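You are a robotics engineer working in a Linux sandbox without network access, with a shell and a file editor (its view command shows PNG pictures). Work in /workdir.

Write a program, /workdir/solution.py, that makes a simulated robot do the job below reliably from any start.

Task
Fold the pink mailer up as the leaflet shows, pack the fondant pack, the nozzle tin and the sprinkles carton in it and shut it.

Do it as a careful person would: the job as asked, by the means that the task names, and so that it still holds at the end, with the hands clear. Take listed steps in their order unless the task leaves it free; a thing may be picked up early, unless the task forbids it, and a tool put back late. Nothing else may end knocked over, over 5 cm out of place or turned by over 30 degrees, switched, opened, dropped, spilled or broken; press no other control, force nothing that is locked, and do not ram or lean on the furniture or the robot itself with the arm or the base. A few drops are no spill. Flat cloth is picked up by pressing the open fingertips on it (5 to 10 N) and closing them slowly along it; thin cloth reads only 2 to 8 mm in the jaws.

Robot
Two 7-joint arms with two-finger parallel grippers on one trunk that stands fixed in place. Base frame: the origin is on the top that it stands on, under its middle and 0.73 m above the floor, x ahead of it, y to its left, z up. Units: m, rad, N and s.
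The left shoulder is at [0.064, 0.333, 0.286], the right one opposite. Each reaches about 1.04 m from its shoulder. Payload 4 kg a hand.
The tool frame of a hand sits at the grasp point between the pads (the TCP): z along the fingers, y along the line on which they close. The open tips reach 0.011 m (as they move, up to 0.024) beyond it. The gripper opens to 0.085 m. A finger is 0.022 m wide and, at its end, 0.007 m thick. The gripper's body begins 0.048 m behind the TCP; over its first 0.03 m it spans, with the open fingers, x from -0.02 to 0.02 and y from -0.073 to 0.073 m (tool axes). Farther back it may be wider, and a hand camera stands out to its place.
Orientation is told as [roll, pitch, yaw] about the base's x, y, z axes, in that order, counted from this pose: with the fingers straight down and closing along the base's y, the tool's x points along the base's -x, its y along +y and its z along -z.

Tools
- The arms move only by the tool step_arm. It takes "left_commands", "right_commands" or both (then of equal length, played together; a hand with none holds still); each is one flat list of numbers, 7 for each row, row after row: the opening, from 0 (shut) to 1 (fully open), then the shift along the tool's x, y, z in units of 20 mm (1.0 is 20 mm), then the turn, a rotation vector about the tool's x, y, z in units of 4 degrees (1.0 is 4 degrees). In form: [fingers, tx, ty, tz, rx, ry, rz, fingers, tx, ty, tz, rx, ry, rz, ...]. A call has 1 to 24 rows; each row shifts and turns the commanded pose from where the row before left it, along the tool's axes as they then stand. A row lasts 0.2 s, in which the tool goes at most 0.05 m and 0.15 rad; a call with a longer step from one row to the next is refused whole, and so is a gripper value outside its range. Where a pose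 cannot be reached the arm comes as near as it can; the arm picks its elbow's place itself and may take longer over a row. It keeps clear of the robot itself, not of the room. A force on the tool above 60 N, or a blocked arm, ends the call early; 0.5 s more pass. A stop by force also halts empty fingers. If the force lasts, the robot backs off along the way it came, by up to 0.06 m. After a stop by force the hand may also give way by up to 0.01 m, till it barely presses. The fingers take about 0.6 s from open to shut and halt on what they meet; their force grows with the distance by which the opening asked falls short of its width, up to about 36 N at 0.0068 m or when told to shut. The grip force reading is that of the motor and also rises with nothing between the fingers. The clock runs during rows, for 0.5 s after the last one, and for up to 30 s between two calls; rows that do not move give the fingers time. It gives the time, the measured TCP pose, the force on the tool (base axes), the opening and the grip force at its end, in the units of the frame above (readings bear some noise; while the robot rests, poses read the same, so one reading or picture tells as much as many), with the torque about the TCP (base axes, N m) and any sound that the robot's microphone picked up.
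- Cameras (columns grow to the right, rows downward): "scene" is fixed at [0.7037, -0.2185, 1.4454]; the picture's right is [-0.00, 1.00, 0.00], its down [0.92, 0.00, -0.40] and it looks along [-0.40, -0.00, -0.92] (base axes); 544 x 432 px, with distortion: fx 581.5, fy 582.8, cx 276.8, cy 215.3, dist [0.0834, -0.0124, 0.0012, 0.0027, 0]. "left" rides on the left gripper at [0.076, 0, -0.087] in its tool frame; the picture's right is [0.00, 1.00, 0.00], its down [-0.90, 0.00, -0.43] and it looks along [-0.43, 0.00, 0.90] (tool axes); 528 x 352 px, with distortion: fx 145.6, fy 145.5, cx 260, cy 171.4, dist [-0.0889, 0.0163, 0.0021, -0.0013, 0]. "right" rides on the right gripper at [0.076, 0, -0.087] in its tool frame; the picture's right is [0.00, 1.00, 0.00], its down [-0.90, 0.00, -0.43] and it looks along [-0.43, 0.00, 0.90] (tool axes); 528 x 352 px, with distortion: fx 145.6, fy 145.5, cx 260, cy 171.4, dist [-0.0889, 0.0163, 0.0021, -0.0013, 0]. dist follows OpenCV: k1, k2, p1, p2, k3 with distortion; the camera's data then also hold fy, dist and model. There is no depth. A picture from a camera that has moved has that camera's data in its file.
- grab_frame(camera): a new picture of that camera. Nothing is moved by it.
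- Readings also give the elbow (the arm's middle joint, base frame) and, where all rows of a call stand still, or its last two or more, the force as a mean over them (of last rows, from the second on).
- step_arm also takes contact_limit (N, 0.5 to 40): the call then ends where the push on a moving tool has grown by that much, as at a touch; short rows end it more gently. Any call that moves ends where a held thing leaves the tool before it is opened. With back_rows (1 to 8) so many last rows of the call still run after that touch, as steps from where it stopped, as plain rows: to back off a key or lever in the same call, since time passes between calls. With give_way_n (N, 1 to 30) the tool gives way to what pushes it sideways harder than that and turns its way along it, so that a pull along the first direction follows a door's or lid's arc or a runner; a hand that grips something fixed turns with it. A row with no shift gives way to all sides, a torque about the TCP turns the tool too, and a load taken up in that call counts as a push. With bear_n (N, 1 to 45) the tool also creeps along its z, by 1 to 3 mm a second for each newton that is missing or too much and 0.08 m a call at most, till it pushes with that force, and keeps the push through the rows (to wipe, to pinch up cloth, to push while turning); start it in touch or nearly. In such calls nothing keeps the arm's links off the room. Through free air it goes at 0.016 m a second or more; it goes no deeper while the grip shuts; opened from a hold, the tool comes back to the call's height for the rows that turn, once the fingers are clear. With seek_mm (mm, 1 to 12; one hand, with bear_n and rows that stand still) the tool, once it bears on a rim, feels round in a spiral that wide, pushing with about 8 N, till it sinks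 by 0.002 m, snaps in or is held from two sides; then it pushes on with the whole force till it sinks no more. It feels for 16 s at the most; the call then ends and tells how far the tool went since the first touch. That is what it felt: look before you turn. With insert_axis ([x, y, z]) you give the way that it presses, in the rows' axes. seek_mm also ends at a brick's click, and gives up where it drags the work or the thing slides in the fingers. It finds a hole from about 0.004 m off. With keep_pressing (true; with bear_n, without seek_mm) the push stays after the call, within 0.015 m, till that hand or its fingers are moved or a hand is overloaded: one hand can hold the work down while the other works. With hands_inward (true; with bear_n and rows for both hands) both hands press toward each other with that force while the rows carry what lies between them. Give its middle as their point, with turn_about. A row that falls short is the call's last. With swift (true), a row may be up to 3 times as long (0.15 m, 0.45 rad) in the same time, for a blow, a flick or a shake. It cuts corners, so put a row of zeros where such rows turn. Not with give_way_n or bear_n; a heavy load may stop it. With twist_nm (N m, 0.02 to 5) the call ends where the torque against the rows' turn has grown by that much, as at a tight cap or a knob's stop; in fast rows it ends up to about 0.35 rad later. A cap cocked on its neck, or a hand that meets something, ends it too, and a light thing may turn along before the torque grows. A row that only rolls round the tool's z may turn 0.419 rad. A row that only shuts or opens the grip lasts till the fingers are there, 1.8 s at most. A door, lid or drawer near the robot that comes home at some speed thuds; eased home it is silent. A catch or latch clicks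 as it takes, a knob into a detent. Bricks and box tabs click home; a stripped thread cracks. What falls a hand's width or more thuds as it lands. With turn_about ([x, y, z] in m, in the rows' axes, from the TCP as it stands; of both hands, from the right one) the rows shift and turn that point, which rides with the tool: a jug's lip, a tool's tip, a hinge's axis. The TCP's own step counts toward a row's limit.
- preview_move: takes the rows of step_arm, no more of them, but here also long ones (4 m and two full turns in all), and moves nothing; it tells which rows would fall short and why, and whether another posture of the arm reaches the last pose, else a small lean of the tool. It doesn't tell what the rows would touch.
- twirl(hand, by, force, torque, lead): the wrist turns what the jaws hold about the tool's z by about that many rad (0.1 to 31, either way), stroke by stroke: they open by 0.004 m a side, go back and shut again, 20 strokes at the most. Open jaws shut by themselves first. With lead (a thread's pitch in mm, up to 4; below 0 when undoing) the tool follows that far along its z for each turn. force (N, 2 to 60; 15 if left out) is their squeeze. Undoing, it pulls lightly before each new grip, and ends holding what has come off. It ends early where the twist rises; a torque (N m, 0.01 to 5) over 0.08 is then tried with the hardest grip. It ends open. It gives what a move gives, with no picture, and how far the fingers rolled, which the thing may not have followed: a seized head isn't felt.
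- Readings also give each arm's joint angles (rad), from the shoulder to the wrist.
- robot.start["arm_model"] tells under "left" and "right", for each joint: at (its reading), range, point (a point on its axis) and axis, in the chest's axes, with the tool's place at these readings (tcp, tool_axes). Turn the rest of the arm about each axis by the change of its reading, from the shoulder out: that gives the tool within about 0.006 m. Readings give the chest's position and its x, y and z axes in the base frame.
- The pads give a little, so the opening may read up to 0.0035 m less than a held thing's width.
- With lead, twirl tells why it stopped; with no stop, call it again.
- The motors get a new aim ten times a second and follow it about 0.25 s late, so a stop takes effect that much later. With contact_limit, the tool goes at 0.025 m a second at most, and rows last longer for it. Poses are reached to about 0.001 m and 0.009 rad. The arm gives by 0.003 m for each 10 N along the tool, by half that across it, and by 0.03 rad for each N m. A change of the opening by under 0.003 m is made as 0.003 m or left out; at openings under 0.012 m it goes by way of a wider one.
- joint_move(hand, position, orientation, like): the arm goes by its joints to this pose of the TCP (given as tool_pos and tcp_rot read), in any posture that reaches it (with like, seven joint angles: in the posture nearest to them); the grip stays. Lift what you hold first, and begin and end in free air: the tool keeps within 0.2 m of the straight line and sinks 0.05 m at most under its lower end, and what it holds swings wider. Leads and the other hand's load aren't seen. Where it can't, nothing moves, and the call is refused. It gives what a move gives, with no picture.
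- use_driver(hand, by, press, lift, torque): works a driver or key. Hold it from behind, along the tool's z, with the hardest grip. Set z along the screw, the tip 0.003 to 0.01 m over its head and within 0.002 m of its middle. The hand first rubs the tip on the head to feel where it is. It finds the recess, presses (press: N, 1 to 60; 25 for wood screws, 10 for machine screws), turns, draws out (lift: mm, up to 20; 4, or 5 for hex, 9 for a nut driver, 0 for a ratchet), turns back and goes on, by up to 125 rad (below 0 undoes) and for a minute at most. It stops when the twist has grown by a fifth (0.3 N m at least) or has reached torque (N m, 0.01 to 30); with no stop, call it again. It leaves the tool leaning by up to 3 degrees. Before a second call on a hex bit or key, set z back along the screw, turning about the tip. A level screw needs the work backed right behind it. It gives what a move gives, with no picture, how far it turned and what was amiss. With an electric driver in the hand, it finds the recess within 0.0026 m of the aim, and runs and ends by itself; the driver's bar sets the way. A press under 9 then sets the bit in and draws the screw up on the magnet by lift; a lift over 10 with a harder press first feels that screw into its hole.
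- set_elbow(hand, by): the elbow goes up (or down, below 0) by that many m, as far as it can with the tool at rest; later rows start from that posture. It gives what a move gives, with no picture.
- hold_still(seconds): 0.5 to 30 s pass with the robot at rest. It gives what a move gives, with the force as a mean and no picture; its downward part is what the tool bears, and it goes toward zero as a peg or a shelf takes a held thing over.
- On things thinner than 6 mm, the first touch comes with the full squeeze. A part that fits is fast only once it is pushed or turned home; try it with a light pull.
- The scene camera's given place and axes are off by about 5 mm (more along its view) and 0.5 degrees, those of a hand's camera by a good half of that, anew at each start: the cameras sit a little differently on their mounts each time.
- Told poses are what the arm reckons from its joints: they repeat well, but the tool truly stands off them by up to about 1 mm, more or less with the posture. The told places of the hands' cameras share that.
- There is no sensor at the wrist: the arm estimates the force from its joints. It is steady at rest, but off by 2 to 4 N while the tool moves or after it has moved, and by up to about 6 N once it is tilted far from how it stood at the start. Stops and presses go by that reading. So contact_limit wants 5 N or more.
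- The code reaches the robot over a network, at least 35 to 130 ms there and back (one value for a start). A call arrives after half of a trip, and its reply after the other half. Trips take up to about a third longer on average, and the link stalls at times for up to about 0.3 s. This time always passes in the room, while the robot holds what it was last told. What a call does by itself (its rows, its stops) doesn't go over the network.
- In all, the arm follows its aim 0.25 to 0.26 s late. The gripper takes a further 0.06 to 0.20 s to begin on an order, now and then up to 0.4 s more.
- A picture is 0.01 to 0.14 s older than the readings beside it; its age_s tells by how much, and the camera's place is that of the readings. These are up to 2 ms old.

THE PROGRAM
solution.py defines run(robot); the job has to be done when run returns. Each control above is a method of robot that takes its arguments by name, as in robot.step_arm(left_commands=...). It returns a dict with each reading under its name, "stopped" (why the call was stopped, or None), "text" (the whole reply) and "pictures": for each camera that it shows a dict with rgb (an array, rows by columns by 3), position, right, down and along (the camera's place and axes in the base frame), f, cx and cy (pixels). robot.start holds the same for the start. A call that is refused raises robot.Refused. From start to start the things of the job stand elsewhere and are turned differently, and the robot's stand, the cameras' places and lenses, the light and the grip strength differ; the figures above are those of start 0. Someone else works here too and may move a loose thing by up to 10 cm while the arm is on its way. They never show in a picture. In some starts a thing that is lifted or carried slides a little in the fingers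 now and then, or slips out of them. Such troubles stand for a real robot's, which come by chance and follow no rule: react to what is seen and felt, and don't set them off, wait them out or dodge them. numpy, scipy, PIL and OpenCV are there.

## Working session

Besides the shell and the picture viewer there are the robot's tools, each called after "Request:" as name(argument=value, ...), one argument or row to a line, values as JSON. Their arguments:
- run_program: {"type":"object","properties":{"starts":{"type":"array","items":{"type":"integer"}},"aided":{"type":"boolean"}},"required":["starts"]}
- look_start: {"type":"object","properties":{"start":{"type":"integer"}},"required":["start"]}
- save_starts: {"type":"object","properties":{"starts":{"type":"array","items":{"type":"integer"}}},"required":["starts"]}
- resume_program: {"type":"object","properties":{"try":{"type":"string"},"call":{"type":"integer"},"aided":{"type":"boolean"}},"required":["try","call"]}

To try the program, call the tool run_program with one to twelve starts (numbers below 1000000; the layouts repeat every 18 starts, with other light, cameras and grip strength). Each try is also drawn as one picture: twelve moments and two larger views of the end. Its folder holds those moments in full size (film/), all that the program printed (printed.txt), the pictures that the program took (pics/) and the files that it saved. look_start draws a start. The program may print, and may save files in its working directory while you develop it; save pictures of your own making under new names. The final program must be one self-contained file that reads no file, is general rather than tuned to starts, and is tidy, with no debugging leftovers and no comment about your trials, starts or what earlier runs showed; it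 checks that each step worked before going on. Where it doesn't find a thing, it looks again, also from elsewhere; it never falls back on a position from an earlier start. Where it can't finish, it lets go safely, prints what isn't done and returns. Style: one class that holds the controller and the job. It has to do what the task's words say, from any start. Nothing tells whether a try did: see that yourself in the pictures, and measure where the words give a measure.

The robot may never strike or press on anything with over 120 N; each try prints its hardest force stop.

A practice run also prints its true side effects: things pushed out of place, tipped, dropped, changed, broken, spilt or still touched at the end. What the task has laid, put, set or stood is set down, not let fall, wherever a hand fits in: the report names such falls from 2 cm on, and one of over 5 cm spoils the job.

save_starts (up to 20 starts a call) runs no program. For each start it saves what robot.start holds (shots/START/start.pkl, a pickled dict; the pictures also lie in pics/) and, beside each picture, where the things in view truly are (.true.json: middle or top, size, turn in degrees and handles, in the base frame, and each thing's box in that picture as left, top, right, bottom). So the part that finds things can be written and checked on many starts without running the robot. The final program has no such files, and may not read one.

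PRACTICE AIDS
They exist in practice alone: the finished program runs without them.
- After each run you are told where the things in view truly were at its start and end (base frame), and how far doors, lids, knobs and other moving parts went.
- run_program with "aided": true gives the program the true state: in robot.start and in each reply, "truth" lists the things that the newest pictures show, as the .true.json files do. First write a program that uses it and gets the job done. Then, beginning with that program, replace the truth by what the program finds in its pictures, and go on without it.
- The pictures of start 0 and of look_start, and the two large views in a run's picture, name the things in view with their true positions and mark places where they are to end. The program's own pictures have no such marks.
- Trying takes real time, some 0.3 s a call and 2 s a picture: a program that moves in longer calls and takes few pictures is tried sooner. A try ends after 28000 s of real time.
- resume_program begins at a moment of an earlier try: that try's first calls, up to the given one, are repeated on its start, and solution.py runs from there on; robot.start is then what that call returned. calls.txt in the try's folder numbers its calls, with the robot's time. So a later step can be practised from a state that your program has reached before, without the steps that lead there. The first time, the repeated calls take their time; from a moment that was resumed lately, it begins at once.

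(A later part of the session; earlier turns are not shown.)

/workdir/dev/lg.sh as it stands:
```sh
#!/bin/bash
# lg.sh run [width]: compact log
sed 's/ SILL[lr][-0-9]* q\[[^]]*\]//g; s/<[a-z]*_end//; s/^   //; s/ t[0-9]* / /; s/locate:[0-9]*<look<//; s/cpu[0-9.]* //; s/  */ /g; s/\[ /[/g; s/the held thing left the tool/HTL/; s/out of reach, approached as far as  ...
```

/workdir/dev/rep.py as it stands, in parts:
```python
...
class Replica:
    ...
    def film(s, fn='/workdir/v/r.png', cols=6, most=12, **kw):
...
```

Request:
run_program(
  starts=[40,44,47,48,51,52,53,42],
  aided=true,
)

```text
start 40: the program ran to its end; ended at 810 s after 520 calls; force stops 1, the hardest at 60 N; side effects: none; picture: runs/065_start40/film.png
truly, at the start (base frame, m): pink mailer middle [0.198, -0.139, 0.002], turned 90.0 degrees; fondant pack middle [0.22, -0.449, 0.012], turned -144.0 degrees; pink mailer inside top [0.194, -0.139, 0.003], turned 90.0 degrees; nozzle tin middle [0.185, 0.181, 0.011], turned -123.0 degrees; sprinkles carton middle [0.206, 0.336, 0.013], turned -178.0 degrees; pink mailer left front ear middle [0.282, -0.263, 0.002], turned to -0.0 degrees (shut 90.0, open 0.0); pink mailer left inner wall middle [0.198, -0.335, 0.002], turned to 0.0 degrees (shut 90.0, open 0.0); pink mailer left wall top middle [0.198, -0.303, 0.002], turned to 0.0 degrees (shut 90.0, open 0.0); pink mailer right front ear middle [0.282, -0.014, 0.002], turned to -0.0 degrees (shut 90.0, open 0.0); pink mailer left outer wall middle [0.198, -0.271, 0.002], turned to -0.0 degrees (shut 90.0, open 0.0); pink mailer front wall middle [0.283, -0.139, 0.002], turned to 0.0 degrees (shut 90.0, open 0.0); pink mailer right inner wall middle [0.197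, 0.058, 0.002], turned to 0.0 degrees (shut 90.0, open 0.0); pink mailer right wall top middle [0.197, 0.026, 0.002], turned to 0.0 degrees (shut 90.0, open 0.0)
truly, at the end (base frame, m): pink mailer left wall top middle [0.166, -0.191, 0.06], turned to 85.4 degrees (shut 90.0, open 0.0); pink mailer left outer wall middle [0.166, -0.194, 0.031], turned to 89.6 degrees (shut 90.0, open 0.0); pink mailer left lid wing middle [0.166, -0.184, 0.037], turned to 88.2 degrees (shut 90.0, open 0.0); pink mailer front wall middle [0.223, -0.091, 0.03], turned to 89.4 degrees (shut 90.0, open 0.0); pink mailer lid middle [0.166, -0.091, 0.058], turned to 90.3 degrees (shut 90.0, open 0.0); pink mailer right outer wall middle [0.167, 0.013, 0.031], turned to 89.6 degrees (shut 90.0, open 0.0)
truly, parts that move: pink mailer left front ear turns from 90 (shut) to 0 (open) degrees: -0 at the start, -0.7 to 153.4 on the way, 89.5 at the end; pink mailer left inner wall turns from 90 (shut) to 0 (open) degrees: 0 at the start, -0.1 to 154.4 on the way, 93.6 at the end; pink mailer left wall top turns from 90 (shut) to 0 (open) degrees: 0 at the start, -1.7 to 86.6 on the way, 85.4 at the end; pink mailer right front ear turns from 90 (shut) to 0 (open) degrees: -0 at the start, -14.3 to 151.8 on the way, 89.5 at the end; pink mailer left outer wall turns from 90 (shut) to 0 (open) degrees: -0 at the start, -0.1 to 90.6 on the way, 89.6 at the end; pink mailer front wall turns from 90 (shut) to 0 (open) degrees: 0 at the start, 0 to 141.7 on the way, 89.4 at the end; pink mailer right inner wall turns from 90 (shut) to 0 (open) degrees: 0 at the start, 0 to 154.2 on the way, 94.7 at the end; pink mailer right wall top turns from 90 (shut) to 0 (open) degrees: 0 at the start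, 0 to 87.5 on the way, 85.4 at the end
Trouble while creasing the ears and inner wall of an end: the front ear is stuck.
Trouble while creasing the ears and inner wall of an end: the front ear is stuck.
Trouble while creasing the ears and inner wall of an end: stopped in row 4 (right hand): the force on the tool passed its limit at 60 N (the readings are from after the stop); the commanded pose is now the measured one.
The mailer is folded, packed and shut.
end 520 808.3

start 44: the program ran to its end; ended at 548 s after 330 calls; force stops 2, the hardest at 60 N; side effects: kit box flap is still touched; picture: runs/065_start44/film.png
truly, at the start (base frame, m): pink mailer middle [0.166, -0.06, 0.002], turned 81.0 degrees; fondant pack middle [0.187, -0.383, 0.012], turned 0.0 degrees; pink mailer inside top [0.162, -0.059, 0.003], turned 81.0 degrees; nozzle tin middle [0.157, 0.322, 0.011], turned 93.0 degrees; sprinkles carton middle [0.091, 0.226, 0.013], turned 119.0 degrees; pink mailer left front ear middle [0.228, -0.197, 0.002], turned to -0.0 degrees (shut 90.0, open 0.0); pink mailer front wall middle [0.25, -0.074, 0.002], turned to 0.0 degrees (shut 90.0, open 0.0); pink mailer right front ear middle [0.269, 0.049, 0.002], turned to -0.0 degrees (shut 90.0, open 0.0); pink mailer right inner wall middle [0.198, 0.134, 0.002], turned to 0.0 degrees (shut 90.0, open 0.0)
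truly, at the end (base frame, m): pink mailer middle [0.263, -0.086, 0.002], turned 87.0 degrees; fondant pack middle [0.187, -0.383, 0.012], turned 0.0 degrees; pink mailer inside top [0.259, -0.086, 0.003], turned 87.0 degrees; nozzle tin middle [0.29, 0.328, 0.011], turned 0.0 degrees; pink mailer left inner wall middle [0.254, -0.249, 0.032], turned to 88.2 degrees (shut 90.0, open 0.0); pink mailer left front ear middle [0.294, -0.19, 0.033], turned to 86.2 degrees (shut 90.0, open 0.0); pink mailer left wall top middle [0.254, -0.251, 0.003], turned to 10.0 degrees (shut 90.0, open 0.0); pink mailer left outer wall middle [0.256, -0.218, 0.002], turned to 0.6 degrees (shut 90.0, open 0.0); pink mailer left back ear middle [0.187, -0.183, 0.036], turned to 85.9 degrees (shut 90.0, open 0.0); pink mailer front wall middle [0.325, -0.09, 0.03], turned to 79.4 degrees (shut 90.0, open 0.0); pink mailer right inner wall middle [0.273, 0.078, 0.031], turned to 88.2 degrees (shut 90.0, open 0.0); pink mailer right wall top middle [0.273, 0.078, 0.002], turned to 8.6 degrees (shut 90.0, open 0.0); pink mailer left lid wing middle [0.099, -0.19, 0.053], turned to 0.3 degrees (shut 90.0, open 0.0); pink mailer right outer wall middle [0.271, 0.046, 0.002], turned to 0.2 degrees (shut 90.0, open 0.0); pink mailer right front ear middle [0.306, 0.013, 0.033], turned to 86.2 degrees (shut 90.0, open 0.0); pink mailer back wall middle [0.181, -0.081, 0.014], turned to 26.1 degrees (shut 90.0, open 0.0)
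truly, parts that move: pink mailer left front ear turns from 90 (shut) to 0 (open) degrees: -0 at the start, -13.8 to 151.8 on the way, 86.2 at the end; pink mailer front wall turns from 90 (shut) to 0 (open) degrees: 0 at the start, 0 to 141.4 on the way, 79.4 at the end; pink mailer right front ear turns from 90 (shut) to 0 (open) degrees: -0 at the start, -0.6 to 152.1 on the way, 86.2 at the end; pink mailer right inner wall turns from 90 (shut) to 0 (open) degrees: 0 at the start, 0 to 154.4 on the way, 88.2 at the end; pink mailer right wall top turns from 90 (shut) to 0 (open) degrees: 0 at the start, 0 to 21.7 on the way, 8.6 at the end; pink mailer left outer wall turns from 90 (shut) to 0 (open) degrees: -0 at the start, -0.1 to 1.3 on the way, 0.6 at the end; pink mailer left wall top turns from 90 (shut) to 0 (open) degrees: 0 at the start, 0 to 24 on the way, 10 at the end; pink mailer left inner wall turns from 90 (shut) to 0 (open) degrees: 0 at the start, 0 to 154.4 on the way, 88.2 at the end
Trouble while moving the sprinkles carton aside: the sprinkles carton is not where it was.
Trouble while folding the front wall: stopped in row 3 (left hand): the force on the tool passed its limit at 60 N (the readings are from after the stop); the commanded pose is now the measured one.
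Trouble while creasing the ears and inner wall of an end: stopped in row 5 (right hand): the force on the tool passed its limit at 60 N (the readings are from after the stop); the commanded pose is now the measured one.
Trouble while locking the first end: the mailer cannot be made out.
Trouble while locking the first end: the mailer cannot be made out.
Trouble while locking the first end: the mailer cannot be made out.
Trouble while locking the first end: the mailer cannot be made out.
Trouble while locking the first end: the mailer cannot be made out.
Stopped: locking the first end keeps failing. Not done: locking the first end; locking the second end; packing the fondant pack; packing the nozzle tin; packing the sprinkles carton; lowering the lid; tucking the lid in.
end 330 547.7

start 47: the program ran to its end; ended at 360 s after 224 calls; force stops 0; side effects: kit box flap is still touched; picture: runs/065_start47/film.png
truly, at the start (base frame, m): pink mailer middle [0.26, -0.159, 0.002], turned 78.0 degrees; fondant pack middle [0.279, -0.536, 0.012], turned 56.0 degrees; pink mailer inside top [0.256, -0.159, 0.003], turned 78.0 degrees; nozzle tin middle [0.233, 0.14, 0.011], turned -134.0 degrees; sprinkles carton middle [0.056, 0.107, 0.013], turned -152.0 degrees; pink mailer right front ear middle [0.368, -0.055, 0.002], turned to -0.0 degrees (shut 90.0, open 0.0); pink mailer right wall top middle [0.294, 0.002, 0.002], turned to 0.0 degrees (shut 90.0, open 0.0); pink mailer right outer wall middle [0.287, -0.03, 0.002], turned to -0.0 degrees (shut 90.0, open 0.0); pink mailer right inner wall middle [0.3, 0.033, 0.002], turned to 0.0 degrees (shut 90.0, open 0.0); pink mailer front wall middle [0.343, -0.177, 0.002], turned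 to -0.0 degrees (shut 90.0, open 0.0); pink mailer right back ear middle [0.203, -0.02, 0.002], turned to 0.0 degrees (shut 90.0, open 0.0); pink mailer back wall middle [0.176, -0.142, 0.002], turned to -0.0 degrees (shut 90.0, open 0.0); pink mailer right lid wing middle [0.116, -0.013, 0.002], turned to 0.0 degrees (shut 90.0, open 0.0); pink mailer left front ear middle [0.316, -0.299, 0.002], turned to -0.0 degrees (shut 90.0, open 0.0); pink mailer lid middle [0.094, -0.124, 0.002], turned to -0.0 degrees (shut 90.0, open 0.0); pink mailer left outer wall middle [0.232, -0.289, 0.002], turned to -0.0 degrees (shut 90.0, open 0.0)
truly, at the end (base frame, m): pink mailer middle [0.29, -0.082, 0.008], turned 96.0 degrees; fondant pack middle [0.279, -0.536, 0.012], turned 56.0 degrees; pink mailer inside top [0.286, -0.082, 0.01], turned 96.0 degrees; nozzle tin middle [0.29, 0.33, 0.011], turned 180.0 degrees; sprinkles carton middle [0.29, -0.429, 0.013], turned -151.0 degrees; pink mailer right back ear middle [0.2, 0.011, 0.044], turned to 85.2 degrees (shut 90.0, open 0.0); pink mailer left back ear middle [0.221, -0.191, 0.044], turned to 85.5 degrees (shut 90.0, open 0.0); pink mailer left lid wing middle [0.135, -0.212, 0.034], turned to 0.2 degrees (shut 90.0, open 0.0); pink mailer right outer wall middle [0.276, 0.05, 0.008], turned to -0.2 degrees (shut 90.0, open 0.0); pink mailer right lid wing middle [0.111, 0.013, 0.034], turned to 0.3 degrees (shut 90.0, open 0.0); pink mailer right inner wall middle [0.276, 0.084, 0.038], turned to 84.4 degrees (shut 90.0, open 0.0); pink mailer back wall middle [0.205, -0.091, 0.02], turned to 1.9 degrees (shut 90.0, open 0.0); pink mailer right wall top middle [0.273, 0.082, 0.009], turned to 8.5 degrees (shut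 90.0, open 0.0); pink mailer left outer wall middle [0.304, -0.213, 0.009], turned to 1.1 degrees (shut 90.0, open 0.0); pink mailer lid middle [0.123, -0.099, 0.034], turned to 1.9 degrees (shut 90.0, open 0.0); pink mailer right front ear middle [0.319, 0.024, 0.036], turned to 85.1 degrees (shut 90.0, open 0.0)
truly, parts that move: pink mailer right front ear turns from 90 (shut) to 0 (open) degrees: -0 at the start, -3.3 to 150.7 on the way, 85.1 at the end; pink mailer right wall top turns from 90 (shut) to 0 (open) degrees: 0 at the start, 0 to 22.6 on the way, 8.5 at the end; pink mailer right outer wall turns from 90 (shut) to 0 (open) degrees: -0 at the start, -0.3 to 0.5 on the way, -0.2 at the end; pink mailer right inner wall turns from 90 (shut) to 0 (open) degrees: 0 at the start, 0 to 154.4 on the way, 84.4 at the end; pink mailer front wall turns from 90 (shut) to 0 (open) degrees: -0 at the start, -0 to 142.3 on the way, 80.7 at the end; pink mailer right back ear turns from 90 (shut) to 0 (open) degrees: 0 at the start, 0 to 149.7 on the way, 85.2 at the end; pink mailer back wall turns from 90 (shut) to 0 (open) degrees: -0 at the start, -0 to 13 on the way, 1.9 at the end; pink mailer right lid wing turns from 90 (shut) to 0 (open) degrees: 0 at the start, 0 to 0.3 on the way, 0.3 at the end
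Trouble while locking the first end: out of reach, approached as far as the arm can: row 1 (row 1: the arm can't take that pose from this posture; short by 0.0 m and 0.052 rad).
Stopped: out of reach, approached as far as the arm can: row 1 (row 1: the arm can't take that pose from this posture; short by 0.0 m and 0.052 rad). Not done: locking the first end; locking the second end; packing the fondant pack; packing the nozzle tin; packing the sprinkles carton; lowering the lid; tucking the lid in.
end 224 359.4

start 48: the program ran to its end; ended at 821 s after 516 calls; force stops 1, the hardest at 60 N; side effects: none; picture: runs/065_start48/film.png
truly, at the start (base frame, m): pink mailer middle [0.223, -0.234, 0.002], turned 77.0 degrees; fondant pack middle [0.175, -0.571, 0.012], turned 173.0 degrees; pink mailer inside top [0.219, -0.233, 0.003], turned 77.0 degrees; nozzle tin middle [0.268, 0.231, 0.011], turned 113.0 degrees; sprinkles carton middle [0.112, 0.065, 0.013], turned -130.0 degrees; pink mailer left front ear middle [0.276, -0.375, 0.002], turned to -0.0 degrees (shut 90.0, open 0.0); pink mailer right front ear middle [0.334, -0.132, 0.002], turned to -0.0 degrees (shut 90.0, open 0.0); pink mailer front wall middle [0.306, -0.254, 0.002], turned to 0.0 degrees (shut 90.0, open 0.0); pink mailer left wall top middle [0.185, -0.395, 0.002], turned to 0.0 degrees (shut 90.0, open 0.0); pink mailer left outer wall middle [0.192, -0.363, 0.002], turned to -0.0 degrees (shut 90.0, open 0.0); pink mailer left inner wall middle [0.178, -0.425, 0.002], turned to 0.0 degrees (shut 90.0, open 0.0); pink mailer right inner wall middle [0.268, -0.043, 0.002], turned to 0.0 degrees (shut 90.0, open 0.0); pink mailer right wall top middle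 [0.261, -0.074, 0.002], turned to 0.0 degrees (shut 90.0, open 0.0); pink mailer right outer wall middle [0.253, -0.105, 0.002], turned to -0.0 degrees (shut 90.0, open 0.0); pink mailer left back ear middle [0.112, -0.336, 0.002], turned to 0.0 degrees (shut 90.0, open 0.0)
truly, at the end (base frame, m): pink mailer left wall top middle [0.167, -0.19, 0.059], turned to 91.5 degrees (shut 90.0, open 0.0); pink mailer left outer wall middle [0.167, -0.193, 0.031], turned to 89.5 degrees (shut 90.0, open 0.0); pink mailer left lid wing middle [0.167, -0.182, 0.037], turned to 88.3 degrees (shut 90.0, open 0.0); pink mailer left inner wall middle [0.167, -0.186, 0.031], turned to 88.3 degrees (shut 90.0, open 0.0); pink mailer front wall middle [0.225, -0.09, 0.03], turned to 89.5 degrees (shut 90.0, open 0.0); pink mailer lid middle [0.168, -0.089, 0.058], turned to 90.8 degrees (shut 90.0, open 0.0); pink mailer back wall middle [0.112, -0.089, 0.031], turned to 90.9 degrees (shut 90.0, open 0.0); pink mailer right wall top middle [0.17, 0.011, 0.06], turned to 86.5 degrees (shut 90.0, open 0.0); pink mailer right outer wall middle [0.17, 0.014, 0.031], turned to 89.6 degrees (shut 90.0, open 0.0); pink mailer right lid wing middle [0.169, 0.003, 0.037], turned to 88.3 degrees (shut 90.0, open 0.0)
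truly, parts that move: pink mailer left front ear turns from 90 (shut) to 0 (open) degrees: -0 at the start, -13.6 to 153.3 on the way, 89.5 at the end; pink mailer right front ear turns from 90 (shut) to 0 (open) degrees: -0 at the start, -13.6 to 153.1 on the way, 89.5 at the end; pink mailer front wall turns from 90 (shut) to 0 (open) degrees: 0 at the start, 0 to 141.4 on the way, 89.5 at the end; pink mailer left wall top turns from 90 (shut) to 0 (open) degrees: 0 at the start, -0.1 to 94.1 on the way, 91.5 at the end; pink mailer left outer wall turns from 90 (shut) to 0 (open) degrees: -0 at the start, -0.1 to 90.6 on the way, 89.5 at the end; pink mailer left inner wall turns from 90 (shut) to 0 (open) degrees: 0 at the start, -0.1 to 154.2 on the way, 88.3 at the end; pink mailer right inner wall turns from 90 (shut) to 0 (open) degrees: 0 at the start, 0 to 154.4 on the way, 92.6 at the end; pink mailer right wall top turns from 90 (shut) to 0 (open) degrees: 0 at the start, -1.6 to 88.6 on the way, 86.5 at the end
Trouble while creasing the ears and inner wall of an end: stopped in row 4 (left hand): the force on the tool passed its limit at 60 N (the readings are from after the stop); the commanded pose is now the measured one.
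The mailer is folded, packed and shut.
end 516 819.8

start 51: the program ran to its end; ended at 731 s after 472 calls; force stops 0; side effects: none; picture: runs/065_start51/film.png
truly, at the start (base frame, m): pink mailer middle [0.172, -0.134, 0.002], turned 80.0 degrees; fondant pack middle [0.253, -0.387, 0.012], turned -146.0 degrees; pink mailer inside top [0.168, -0.133, 0.003], turned 80.0 degrees; nozzle tin middle [0.128, 0.203, 0.011], turned -65.0 degrees; sprinkles carton middle [0.231, 0.184, 0.013], turned 69.0 degrees; pink mailer right front ear middle [0.276, -0.025, 0.002], turned to -0.0 degrees (shut 90.0, open 0.0); pink mailer left front ear middle [0.234, -0.271, 0.002], turned to -0.0 degrees (shut 90.0, open 0.0); pink mailer front wall middle [0.256, -0.148, 0.002], turned to 0.0 degrees (shut 90.0, open 0.0)
truly, at the end (base frame, m): pink mailer left wall top middle [0.164, -0.191, 0.06], turned to 82.3 degrees (shut 90.0, open 0.0); pink mailer left outer wall middle [0.164, -0.195, 0.031], turned to 89.6 degrees (shut 90.0, open 0.0); pink mailer left lid wing middle [0.164, -0.184, 0.036], turned to 88.5 degrees (shut 90.0, open 0.0); pink mailer left inner wall middle [0.164, -0.188, 0.032], turned to 97.2 degrees (shut 90.0, open 0.0); pink mailer front wall middle [0.223, -0.093, 0.03], turned to 89.1 degrees (shut 90.0, open 0.0); pink mailer tuck flap middle [0.22, -0.092, 0.03], turned to 89.0 degrees (shut 90.0, open 0.0); pink mailer lid middle [0.166, -0.091, 0.058], turned to 90.6 degrees (shut 90.0, open 0.0); pink mailer back wall middle [0.111, -0.09, 0.031], turned to 91.3 degrees (shut 90.0, open 0.0); pink mailer right wall top middle [0.169, 0.009, 0.06], turned to 89.3 degrees (shut 90.0, open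 0.0); pink mailer right outer wall middle [0.169, 0.012, 0.031], turned to 89.5 degrees (shut 90.0, open 0.0); pink mailer right inner wall middle [0.168, 0.005, 0.031], turned to 90.7 degrees (shut 90.0, open 0.0)
truly, parts that move: pink mailer right front ear turns from 90 (shut) to 0 (open) degrees: -0 at the start, -0.7 to 152.7 on the way, 89.5 at the end; pink mailer left front ear turns from 90 (shut) to 0 (open) degrees: -0 at the start, -10.6 to 150.8 on the way, 89.5 at the end; pink mailer front wall turns from 90 (shut) to 0 (open) degrees: 0 at the start, 0 to 139.9 on the way, 89.1 at the end; pink mailer left wall top turns from 90 (shut) to 0 (open) degrees: 0 at the start, 0 to 82.7 on the way, 82.3 at the end; pink mailer left inner wall turns from 90 (shut) to 0 (open) degrees: 0 at the start, -0.1 to 154.4 on the way, 97.2 at the end; pink mailer left outer wall turns from 90 (shut) to 0 (open) degrees: -0 at the start, -0.1 to 90.6 on the way, 89.6 at the end; pink mailer right inner wall turns from 90 (shut) to 0 (open) degrees: 0 at the start, 0 to 154.4 on the way, 90.7 at the end; pink mailer right wall top turns from 90 (shut) to 0 (open) degrees: 0 at the start, 0 to 90.7 on the way, 89.3 at the end
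The mailer is folded, packed and shut.
end 472 729.7

start 52: the program ran to its end; ended at 746 s after 496 calls; force stops 1, the hardest at 60 N; side effects: none; picture: runs/065_start52/film.png
truly, at the start (base frame, m): pink mailer middle [0.206, -0.105, 0.002], turned 100.0 degrees; fondant pack middle [0.231, -0.495, 0.012], turned 49.0 degrees; pink mailer inside top [0.202, -0.105, 0.003], turned 100.0 degrees; nozzle tin middle [0.033, 0.204, 0.011], turned -58.0 degrees; sprinkles carton middle [0.288, 0.183, 0.013], turned 27.0 degrees; pink mailer left inner wall middle [0.24, -0.298, 0.002], turned to 0.0 degrees (shut 90.0, open 0.0); pink mailer left front ear middle [0.31, -0.213, 0.002], turned to -0.0 degrees (shut 90.0, open 0.0); pink mailer left wall top middle [0.234, -0.267, 0.002], turned to 0.0 degrees (shut 90.0, open 0.0); pink mailer front wall middle [0.29, -0.09, 0.002], turned to 0.0 degrees (shut 90.0, open 0.0); pink mailer right front ear middle [0.267, 0.033, 0.002], turned to -0.0 degrees (shut 90.0, open 0.0); pink mailer left outer wall middle [0.229, -0.235, 0.002], turned to -0.0 degrees (shut 90.0, open 0.0); pink mailer left back ear middle [0.145, -0.242, 0.002], turned to 0.0 degrees (shut 90.0, open 0.0)
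truly, at the end (base frame, m): pink mailer left wall top middle [0.161, -0.191, 0.059], turned to 92.6 degrees (shut 90.0, open 0.0); pink mailer left outer wall middle [0.161, -0.194, 0.031], turned to 89.5 degrees (shut 90.0, open 0.0); pink mailer left lid wing middle [0.162, -0.183, 0.038], turned to 88.4 degrees (shut 90.0, open 0.0); pink mailer front wall middle [0.22, -0.092, 0.03], turned to 89.1 degrees (shut 90.0, open 0.0); pink mailer lid middle [0.163, -0.091, 0.059], turned to 89.4 degrees (shut 90.0, open 0.0); pink mailer right outer wall middle [0.165, 0.013, 0.031], turned to 89.6 degrees (shut 90.0, open 0.0)
truly, parts that move: pink mailer left inner wall turns from 90 (shut) to 0 (open) degrees: 0 at the start, -0.1 to 154.4 on the way, 86.5 at the end; pink mailer left front ear turns from 90 (shut) to 0 (open) degrees: -0 at the start, -0.8 to 152.1 on the way, 89.5 at the end; pink mailer left wall top turns from 90 (shut) to 0 (open) degrees: 0 at the start, -0.1 to 94.7 on the way, 92.6 at the end; pink mailer front wall turns from 90 (shut) to 0 (open) degrees: 0 at the start, 0 to 141.3 on the way, 89.1 at the end; pink mailer right front ear turns from 90 (shut) to 0 (open) degrees: -0 at the start, -13.5 to 154.1 on the way, 89.5 at the end; pink mailer left outer wall turns from 90 (shut) to 0 (open) degrees: -0 at the start, -0.1 to 90.6 on the way, 89.5 at the end; pink mailer left back ear turns from 90 (shut) to 0 (open) degrees: 0 at the start, 0 to 150.3 on the way, 89.5 at the end; pink mailer right inner wall turns from 90 (shut) to 0 (open) degrees: 0 at the start, 0 to 154.4 on the way, 93.9 at the end
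Trouble while folding the front wall: stopped in row 3 (left hand): the force on the tool passed its limit at 60 N (the readings are from after the stop); the commanded pose is now the measured one.
The mailer is folded, packed and shut.
end 496 744.3

start 53: the program ran to its end; ended at 785 s after 506 calls; force stops 0; side effects: none; picture: runs/065_start53/film.png
truly, at the start (base frame, m): pink mailer middle [0.253, -0.153, 0.002], turned 80.0 degrees; fondant pack middle [0.082, -0.568, 0.012], turned -22.0 degrees; pink mailer inside top [0.249, -0.152, 0.003], turned 80.0 degrees; nozzle tin middle [0.193, 0.161, 0.011], turned -140.0 degrees; sprinkles carton middle [0.089, 0.131, 0.013], turned -6.0 degrees; pink mailer right front ear middle [0.358, -0.045, 0.002], turned to -0.0 degrees (shut 90.0, open 0.0); pink mailer front wall middle [0.337, -0.168, 0.002], turned to 0.0 degrees (shut 90.0, open 0.0); pink mailer right outer wall middle [0.276, -0.023, 0.002], turned to -0.0 degrees (shut 90.0, open 0.0); pink mailer right wall top middle [0.282, 0.009, 0.002], turned to 0.0 degrees (shut 90.0, open 0.0); pink mailer right inner wall middle [0.288, 0.04, 0.002], turned to 0.0 degrees (shut 90.0, open 0.0); pink mailer left front ear middle [0.314, -0.291, 0.002], turned to -0.0 degrees (shut 90.0, open 0.0); pink mailer right back ear middle [0.192, -0.015, 0.002], turned to 0.0 degrees (shut 90.0, open 0.0); pink mailer left inner wall middle [0.218, -0.347, 0.002], turned to 0.0 degrees (shut 90.0, open 0.0); pink mailer back wall middle [0.168, -0.138, 0.002], turned to -0.0 degrees (shut 90.0, open 0.0)
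truly, at the end (base frame, m): pink mailer left wall top middle [0.164, -0.19, 0.059], turned to 92.7 degrees (shut 90.0, open 0.0); pink mailer left outer wall middle [0.164, -0.193, 0.031], turned to 89.5 degrees (shut 90.0, open 0.0); pink mailer left lid wing middle [0.164, -0.182, 0.036], turned to 88.4 degrees (shut 90.0, open 0.0); pink mailer front wall middle [0.223, -0.091, 0.03], turned to 89.1 degrees (shut 90.0, open 0.0); pink mailer lid middle [0.166, -0.09, 0.057], turned to 90.9 degrees (shut 90.0, open 0.0); pink mailer back wall middle [0.11, -0.089, 0.031], turned to 91.3 degrees (shut 90.0, open 0.0); pink mailer right wall top middle [0.167, 0.01, 0.06], turned to 87.8 degrees (shut 90.0, open 0.0); pink mailer right outer wall middle [0.167, 0.014, 0.031], turned to 89.5 degrees (shut 90.0, open 0.0); pink mailer right inner wall middle [0.167, 0.007, 0.031], turned to 91.9 degrees (shut 90.0, open 0.0)
truly, parts that move: pink mailer right front ear turns from 90 (shut) to 0 (open) degrees: -0 at the start, -0.7 to 151.9 on the way, 89.5 at the end; pink mailer front wall turns from 90 (shut) to 0 (open) degrees: 0 at the start, 0 to 140.2 on the way, 89.1 at the end; pink mailer right outer wall turns from 90 (shut) to 0 (open) degrees: -0 at the start, -0.1 to 90.5 on the way, 89.5 at the end; pink mailer right wall top turns from 90 (shut) to 0 (open) degrees: 0 at the start, 0 to 89.8 on the way, 87.8 at the end; pink mailer right inner wall turns from 90 (shut) to 0 (open) degrees: 0 at the start, 0 to 154.5 on the way, 91.9 at the end; pink mailer left front ear turns from 90 (shut) to 0 (open) degrees: -0 at the start, -11.3 to 152.2 on the way, 89.5 at the end; pink mailer right back ear turns from 90 (shut) to 0 (open) degrees: 0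 at the start, 0 to 149.7 on the way, 89.5 at the end; pink mailer left inner wall turns from 90 (shut) to 0 (open) degrees: 0 at the start, 0 to 154.4 on the way, 86.4 at the end
Trouble while packing the nozzle tin: the nozzle tin is not where it was.
The mailer is folded, packed and shut.
end 506 783.8

start 42: the program ran to its end; ended at 912 s after 596 calls; force stops 1, the hardest at 60 N; side effects: none; picture: runs/065_start42/film.png
truly, at the start (base frame, m): pink mailer middle [0.184, 0.091, 0.002], turned -82.0 degrees; fondant pack middle [0.296, 0.324, 0.012], turned 84.0 degrees; pink mailer inside top [0.188, 0.091, 0.003], turned -82.0 degrees; nozzle tin middle [0.014, -0.106, 0.011], turned -70.0 degrees; sprinkles carton middle [0.142, -0.21, 0.013], turned 62.0 degrees; pink mailer right lid wing middle [0.368, 0.001, 0.002], turned to 0.0 degrees (shut 90.0, open 0.0); pink mailer right back ear middle [0.284, -0.022, 0.002], turned to 0.0 degrees (shut 90.0, open 0.0); pink mailer lid middle [0.352, 0.114, 0.002], turned to -0.0 degrees (shut 90.0, open 0.0); pink mailer tuck flap middle [0.431, 0.124, 0.002], turned to -0.0 degrees (shut 90.0, open 0.0); pink mailer back wall middle [0.269, 0.102, 0.002], turned to -0.0 degrees (shut 90.0, open 0.0); pink mailer right outer wall middle [0.202, -0.041, 0.002], turned to -0.0 degrees (shut 90.0, open 0.0); pink mailer right wall top middle [0.206, -0.073, 0.002], turned to 0.0 degrees (shut 90.0, open 0.0); pink mailer right inner wall middle [0.21, -0.104, 0.002], turned to 0.0 degrees (shut 90.0, open 0.0); pink mailer left lid wing middle [0.337, 0.226, 0.002], turned to 0.0 degrees (shut 90.0, open 0.0); pink mailer right front ear middle [0.117, -0.044, 0.002], turned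 to -0.0 degrees (shut 90.0, open 0.0); pink mailer left back ear middle [0.25, 0.226, 0.002], turned to 0.0 degrees (shut 90.0, open 0.0)
truly, at the end (base frame, m): leaflet middle [0.507, 0.492, 0.133], turned -88.0 degrees; pink mailer left wall top middle [0.164, -0.188, 0.06], turned to 84.1 degrees (shut 90.0, open 0.0); pink mailer left outer wall middle [0.164, -0.192, 0.031], turned to 89.6 degrees (shut 90.0, open 0.0); pink mailer left lid wing middle [0.163, -0.181, 0.036], turned to 88.3 degrees (shut 90.0, open 0.0); pink mailer front wall middle [0.222, -0.089, 0.03], turned to 89.2 degrees (shut 90.0, open 0.0); pink mailer lid middle [0.164, -0.088, 0.057], turned to 91.0 degrees (shut 90.0, open 0.0); pink mailer back wall middle [0.109, -0.088, 0.031], turned to 91.2 degrees (shut 90.0, open 0.0); pink mailer right wall top middle [0.166, 0.012, 0.06], turned to 79.5 degrees (shut 90.0, open 0.0); pink mailer right outer wall middle [0.166, 0.015, 0.031], turned to 89.6 degrees (shut 90.0, open 0.0); pink mailer right inner wall middle [0.166, 0.008, 0.032], turned to 100.0 degrees (shut 90.0, open 0.0)
truly, parts that move: pink mailer right lid wing turns from 90 (shut) to 0 (open) degrees: 0 at the start, 0 to 95.5 on the way, 88 at the end; pink mailer right back ear turns from 90 (shut) to 0 (open) degrees: 0 at the start, 0 to 150.6 on the way, 89.5 at the end; pink mailer lid turns from 90 (shut) to 0 (open) degrees: -0 at the start, -0.1 to 91 on the way, 91 at the end; pink mailer tuck flap turns from 90 (shut) to 0 (open) degrees: -0 at the start, -0 to 110.2 on the way, 88.6 at the end; pink mailer back wall turns from 90 (shut) to 0 (open) degrees: -0 at the start, -0.1 to 91.3 on the way, 91.2 at the end; pink mailer right outer wall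 turns from 90 (shut) to 0 (open) degrees: -0 at the start, -0.1 to 90.9 on the way, 89.6 at the end; pink mailer right wall top turns from 90 (shut) to 0 (open) degrees: 0 at the start, 0 to 81.6 on the way, 79.5 at the end; pink mailer right inner wall turns from 90 (shut) to 0 (open) degrees: 0 at the start, 0 to 154.3 on the way, 100 at the end
Trouble while folding the front wall: stopped in row 6 (left hand): the force on the tool passed its limit at 60 N (the readings are from after the stop); the commanded pose is now the measured one.
Trouble while packing the fondant pack: the fondant pack is not where it was.
Trouble while packing the nozzle tin: stopped in row 6 (left hand): the held thing left the tool; the commanded pose is now the measured one.
The mailer is folded, packed and shut.
end 596 910.4
```

```bash
cd /workdir; for s in 44 47; do echo "== $s"; dev/lg.sh 065_start$s 200 | awk '/STEP 5/{f=1} f' | grep -v 'swing\|GAUGE' | head -34; done
```

```text
== 44
STEP 5 locking the first end c240 t386
c241 travel:313<rest |L [31 61 78] g68 F[1 0 -1] |R [-322 -65 170] g0 F[2 1 1] 
c242 grip:260<take_front |L [31 61 75] g54 F[0 -1 -1] 
c243 travel:313<approach |L [0 -66 85] g54 F[0 0 -1] 
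 LOOK approach lr d0.5 m0.006 v77 at[298.3 1.4 90. ] err[-0.7 -0.6 -0. ] in+=88/88 in-=89/91
c246 take_front:1100<place |L [0 -56 35] g54 F[-1 -2 0] 
c247 grip:260<pinch |L [1 -56 31] g3 F[0 0 0] 
c248 slide:1106<place |L [-31 -65 31] g3 F[2 1 1] 
c249 grip:260<let_go |L [0 -56 32] g36 F[1 0 0] 
c250 let_go:1111<place |L [1 -56 93] g36 F[0 0 0] 
c251 travel:313<rest |L [302 -233 172] g36 F[-1 1 0] 
c252 grip:260<raise_back |L [302 -233 171] g33 F[-1 1 0] |R [-251 88 170] g34 F[3 0 0] 
c253 travel:313<approach |L [101 84 81] g33 F[1 -2 -1] |R [-99 72 89] g34 F[1 1 0] 
 LOOK approach lr d0.3 m0.007 v79 at[314.9 -58.4 119.9] err[-0.1 -0.4 0. ] front=80/83 frea+=86/90 in+=88/91 baea-=86/87 in-=88/92
c256 raise_back:1195 |L [100 84 21] g33 F[0 -1 -1] 
c257 grip:260<pinch |L [100 83 20] g3 F[0 0 0] 
c258 raise_back:1203 |L [100 73 30] g3 F[1 1 2] 
c259 raise_back:1195 |R [-99 71 30] g34 F[2 0 2] 
c260 grip:260<pinch |R [-99 72 29] g3 F[-1 -1 2] 
c261 grip:260<raise_back |L [101 73 30] g34 F[1 0 -1] |R [-98 71 30] g3 F[1 -1 3] 
c262 raise_back:1201 |L [100 45 84] g34 F[1 -1 -1] |R [-99 71 30] g3 F[1 -1 3] 
c263 raise_back:1203 |R [-99 64 32] g3 F[-1 1 5] 
c264 raise_back:1195 |L [100 61 33] g34 F[0 0 0] |R [-99 64 32] g3 F[0 2 5] 
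c265 grip:260<pinch |L [101 60 32] g3 F[1 1 0] 
c266 grip:260<raise_back |L [100 60 32] g3 F[-1 1 1] |R [-99 63 32] g34 F[1 -1 2] 
c267 raise_back:1201 |R [-99 49 91] g34 F[1 -1 -1] 
c268 raise_back:1203 |L [100 46 30] g3 F[1 1 2] 
c269 raise_back:1195 |R [-99 45 30] g34 F[1 -1 1] 
c270 grip:260<pinch |R [-100 45 29] g3 F[-1 -1 1] 
c271 slide:1106<raise_back |L [140 66 30] g3 F[-1 -2 0] |R [-35 163 30] g3 F[1 -3 1] 
c272 grip:260<raise_back |L [100 46 30] g34 F[1 -1 0] |R [-100 45 30] g3 F[2 -1 1] 
c273 raise_back:1201 |L [101 20 85] g34 F[2 0 -2] 
c274 raise_back:1203 |L [101 20 85] g34 F[2 0 -2] |R [-100 35 22] g3 F[4 0 4] 
c275 slide:1106<raise_back |R [-107 69 22] g3 F[2 -4 3] 
== 47
STEP 5 locking the first end c189 t298
c190 travel:313<rest |R [-318 -67 172] g0 F[0 0 1] 
c191 grip:260<take_front |L [32 61 75] g54 F[0 -1 0] 
c192 travel:313<approach |L [0 -66 85] g54 F[0 1 1] 
 LOOK approach lr d0.5 m0.005 v60 at[297.3 0.1 89.9] err[0.3 0.1 -0.1] front=76/79 baea-=85/89 in-=88/88
c195 take_front:1100<place |L [0 -57 35] g54 F[0 0 0] 
c196 grip:260<pinch |L [0 -56 31] g3 F[0 0 1] 
c197 slide:1106<place |L [-30 -67 31] g3 F[1 1 2] 
c198 grip:260<let_go |L [0 -56 32] g36 F[1 0 2] 
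c199 let_go:1111<place |L [0 -57 92] g36 F[0 1 0] 
c200 travel:313<rest |L [302 -232 171] g36 F[0 -1 1] 
c201 grip:260<raise_back |L [303 -232 171] g33 F[0 -1 1] |R [-251 87 172] g34 F[0 0 1] 
c202 travel:313<approach |L [100 83 81] g33 F[0 0 0] |R [-99 70 91] g34 F[0 -1 0] 
 LOOK approach lr d0.3 m0.007 v62 at[314.4 -58.9 119.9] err[0.4 0.1 -0. ] front=81/84 frea+=85/91 baea-=85/88 in-=88/90
c205 raise_back:1195 |L [99 83 21] g33 F[0 0 0] 
c206 grip:260<pinch |L [99 83 20] g3 F[-1 0 0] 
c207 raise_back:1203 |L [99 73 29] g3 F[-1 0 3] 
c208 raise_back:1195 |R [-100 71 31] g34 F[0 1 0] 
c209 grip:260<pinch |L [100 73 29] g3 F[1 0 3] |R [-100 71 30] g3 F[-1 1 0] 
c210 grip:260<raise_back |L [100 73 30] g34 F[0 0 2] |R [-100 70 31] g3 F[-1 1 3] 
c211 raise_back:1201 |L [99 45 83] g34 F[0 -1 2] 
c212 raise_back:1203 |L [99 45 83] g34 F[0 0 2] |R [-100 62 34] g3 F[1 1 5] 
c213 raise_back:1195 |L [100 60 32] g34 F[1 0 0] |R [-100 62 33] g3 F[1 1 4] 
c214 grip:260<pinch |L [100 60 32] g3 F[1 0 1] |R [-99 61 33] g3 F[1 0 2] 
c215 grip:260<raise_back |R [-100 61 32] g34 F[1 -1 1] 
c216 raise_back:1201 |R [-99 48 91] g34 F[0 -1 0] 
c217 raise_back:1203 |L [100 46 29] g3 F[-1 -2 2] |R [-99 48 90] g34 F[0 -1 1] 
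c218 raise_back:1195 |L [100 47 29] g3 F[-1 -1 3] |R [-100 44 30] g34 F[0 0 2] 
c219 grip:260<pinch |L [99 47 29] g3 F[-2 -1 2] |R [-100 43 31] g3 F[1 0 1] 
c220 slide:1106<raise_back |L [131 64 30] g5 F[-10 -1 1] |R [-46 156 29] g6 F[-31 -15 -3] 
c221 grip:260<raise_back |L [90 40 32] g34 F[0 -1 2] |R [-109 37 29] g6 F[-21 -20 -1] ["left hand OOR: row 1 (row 1: the arm can't take that pose from this posture; short by 0.0 m and 0.052 rad)"]
TROUBLE RuntimeError("OOR: row 1 (row 1: the arm can't take that pose from this posture; short by 0.0 m and 0.052 rad)")
c222 grip:260<withdraw |R [-115 36 29] g30 F[2 0 0] ["right hand OOR: row 1 (row 1: the arm can't take that pose from this posture; short by 0.0 m and 0.052 rad)"]
c223 grip:260<<module> |L [90 39 34] g50 F[-1 -1 1] |R [-115 36 31] g50 F[2 0 0] 
```

```bash
cd /workdir; for s in 40 44 48 52 42; do echo "== $s"; dev/lg.sh 065_start$s 150 | grep -B2 'TROUBLE.*\(force\|stuck\)' | grep -v 'GAUGE\|TROUBLE\|^--'; done; dev/lg.sh 065_start42 170 | grep -B7 -A16 'TROUBLE.*held' | grep -v 'GAUGE\|grip\|swing'
```

```text
== 40
c99 fold_front_ear:1154 |L [134 -91 14] g0 F[1 0 0] |R [-34 61 4] g71 F[-2 1 25] 
c100 fold_front_ear:1155 |L [131 -30 15] g0 F[1 1 3] |R [-34 62 5] g68 F[-1 -1 4] ["row 5 (left hand): the force on the tool changed by as much as was
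c120 fold_front_ear:1154 |L [129 -91 16] g0 F[0 2 0] |R [-34 61 4] g71 F[-4 2 25] 
c121 fold_front_ear:1155 |L [114 -21 18] g0 F[2 1 2] |R [-35 61 5] g66 F[-2 2 6] ["row 7 (left hand): the force on the tool changed by as much as was 
c193 fold_inner:1176 |L [36 63 5] g70 F[7 3 24] |R [-212 6 39] g0 F[-12 -4 7] 
c194 fold_inner:1177 |L [36 63 5] g67 F[3 0 4] |R [-173 5 53] g0 F[0 -2 1] ['row 4 (right hand): the force on the tool passed its limit at 60 N (the r
== 44
c72 drag:1037 |L [37 -7 3] g0 F[2 1 13] 
c73 drag:1038 |L [50 -24 3] g0 F[1 1 1] ['row 3 (left hand): the force on the tool passed its limit at 60 N (the readings are from after the stop)']
c164 fold_inner:1174 |L [238 5 9] g0 F[1 -1 0] |R [-34 61 4] g72 F[-5 0 25] 
c165 fold_inner:1175 |L [228 7 1] g0 F[0 0 0] |R [-35 61 4] g68 F[0 0 5] ['row 5 (right hand): the force on the tool passed its limit at 60 N (the rea
== 48
c155 fold_inner:1176 |L [212 5 40] g0 F[14 -3 8] |R [-36 61 4] g71 F[-7 3 25] 
c156 fold_inner:1177 |L [172 5 53] g0 F[2 -1 -1] |R [-36 61 5] g68 F[0 2 4] ['row 4 (left hand): the force on the tool passed its limit at 60 N (the r
== 52
c55 drag:1037 |L [34 -10 3] g0 F[2 1 16] |R [-239 -119 183] g85 F[1 -1 0] 
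c56 drag:1038 |L [37 -17 3] g0 F[1 1 -1] |R [-239 -120 183] g85 F[2 0 1] ['row 3 (left hand): the force on the tool passed its limit at 60 N (the read
== 42
c93 begin:1069 |L [26 12 4] g53 F[-4 -4 31] |R [25 -129 8] g0 F[-1 0 1] 
c94 fold_front:1088 |L [27 12 5] g49 F[-1 -2 1] |R [25 -118 0] g0 F[-1 -2 1] ['row 6 (left hand): the force on the tool passed its limit at 60 N (the 
```

```bash
cd /workdir; dev/lg.sh 065_start44 200 | awk '/STEP 5/{f=1} f' | grep -v 'swing\|GAUGE' | sed -n '35,52p';  dev/lg.sh 065_start42 170 | grep -B7 -A14 'TROUBLE.*HTL' | grep -v 'GAUGE\|grip\|swing'; ls runs/065_start47/film; python3 - <<'E'
from PIL import Image
import glob
fs=[sorted(glob.glob(f'/workdir/runs/065_start{s}/film/*'))[-1] for s in (47,44)]
print([(f,Image.open(f).size) for f in fs], Image.open('/workdir/runs/065_start47/film.png').size)
E
```

```text
c276 grip:260<raise_outer |L [109 -15 84] g0 F[2 0 -2] 
c277 travel:313<approach |L [190 7 89] g0 F[-1 1 0] 
 LOOK approach lr d2.8 m0.470 v81 at[201.8 -77.4 91.2] err[-27.2 -0.4 0.7] back=47/86 frea+=86/85 baea+=85/89 in+=88/86 baea-=90/89 in-=88/90
 LOOK approach lrs d2.3 m0.260 v82 at[208.1 -77.4 91.9] err[-20.9 -0.4 1.4] back=47/82
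TROUBLE RuntimeError('the mailer cannot be made out')
c281 grip:260<withdraw |L [189 9 90] g30 F[-1 0 0] |R [-98 46 22] g30 F[1 -2 1] 
c282 withdraw:339 |L [194 2 134] g30 F[0 0 -1] 
c283 withdraw:339 |R [-100 23 60] g30 F[2 -1 -2] 
c284 travel:313<withdraw |R [-100 22 130] g30 F[2 -3 -1] 
c285 travel:313<rest |L [391 -170 172] g30 F[-1 0 -2] |R [-249 -148 169] g30 F[2 1 0] 
STEP 5 locking the first end c287 AGAIN
 LOOK locate:1523<review lrs d3.0 m0.402 v85 at[209.6 -82.6 87.3] err[-51.4 2.4 0.7] front=79/76 back=26/84 lid=2/0 in+=88/89 baea-=86/89 in-=88/92
 LOOK locate:1523<review lrs d3.4 m0.371 v85 at[208.2 -82.7 86.3] err[-52.8 2.3 -0.7]OLD
c291 travel:313<rest |R [-227 -172 170] g30 F[2 2 1] 
c292 grip:260<take_front |L [412 -131 174] g54 F[-1 0 -1] 
c293 travel:313<approach |L [-1 -67 85] g54 F[1 0 1] 
 LOOK approach lr d3.3 m0.317 v87 at[205.6 -84.2 89. ] err[-55.4 0.8 2.5] back=26/82
 LOOK approach lrs d2.5 m0.304 v88 at[209. -83.5 88.5] err[-52. 1.5 1.9]
 FIT nozzle tin (array([257.1, 404.3]), 0, np.float64(0.11)) (array([260., 406., 11.]), 0.0)
c462 pick_up:849<pick_up |L [406 -11 38] g67 F[1 0 1] 
 FIT nozzle tin (array([255.6, 404.2]), 0, np.float64(0.19)) (array([260., 406., 11.]), 0.0)
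c464 pick_up:851<pick_up |L [407 -8 12] g67 F[-1 -1 1] 
c466 lift:316<pick_up |L [406 -7 43] g40 F[0 -1 -1] 
c467 take_along:862<put_in |L [258 -8 40] g0 F[0 0 1] ['row 6 (left hand): HTL']
TROUBLE RuntimeError('stopped in row 6 (left hand): HTL; the commanded pose is now the measured one')
c469 withdraw:339 |L [257 -14 88] g49 F[0 0 -1] 
c470 travel:313<withdraw |L [257 -15 130] g49 F[-1 1 -1] 
c471 travel:313<rest |L [321 -118 174] g49 F[-1 1 0] 
STEP 8 packing the nozzle tin c471 AGAIN
 LOOK pack lrs d1.1 m0.008 v122 at[244.6 -0.5 89.5] err[-1.4 -0.5 0. ]
c475 travel:313<inside |L [37 21 109] g49 F[1 0 0] 
c477 travel:313<rest |L [321 -118 173] g49 F[-2 0 0] 
 PICK nozzle tin at [246.6 318.8] left angle 0 lean 16 cost 4 for pick_up:1534<put_in<pack
c484 pick_up:839<pick_up |L [319 -6 67] g67 F[0 0 1] 
 FIT nozzle tin (array([243.7, 318.6]), -3, np.float64(0.14)) (array([247., 319., 11.]), -3.0)
c486 pick_up:849<pick_up |L [319 -3 39] g67 F[0 0 0] 
 FIT nozzle tin (array([244.7, 317.6]), -1, np.float64(0.23)) (array([247., 319., 11.]), -3.0)
00_0s.png
01_24s.png
02_58s.png
03_76s.png
04_101s.png
05_128s.png
06_161s.png
07_204s.png
08_237s.png
09_266s.png
10_311s.png
11_360s.png
[('/workdir/runs/065_start47/film/11_360s.png', (640, 400)), ('/workdir/runs/065_start44/film/11_548s.png', (640, 400))] (1280, 1000)
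```

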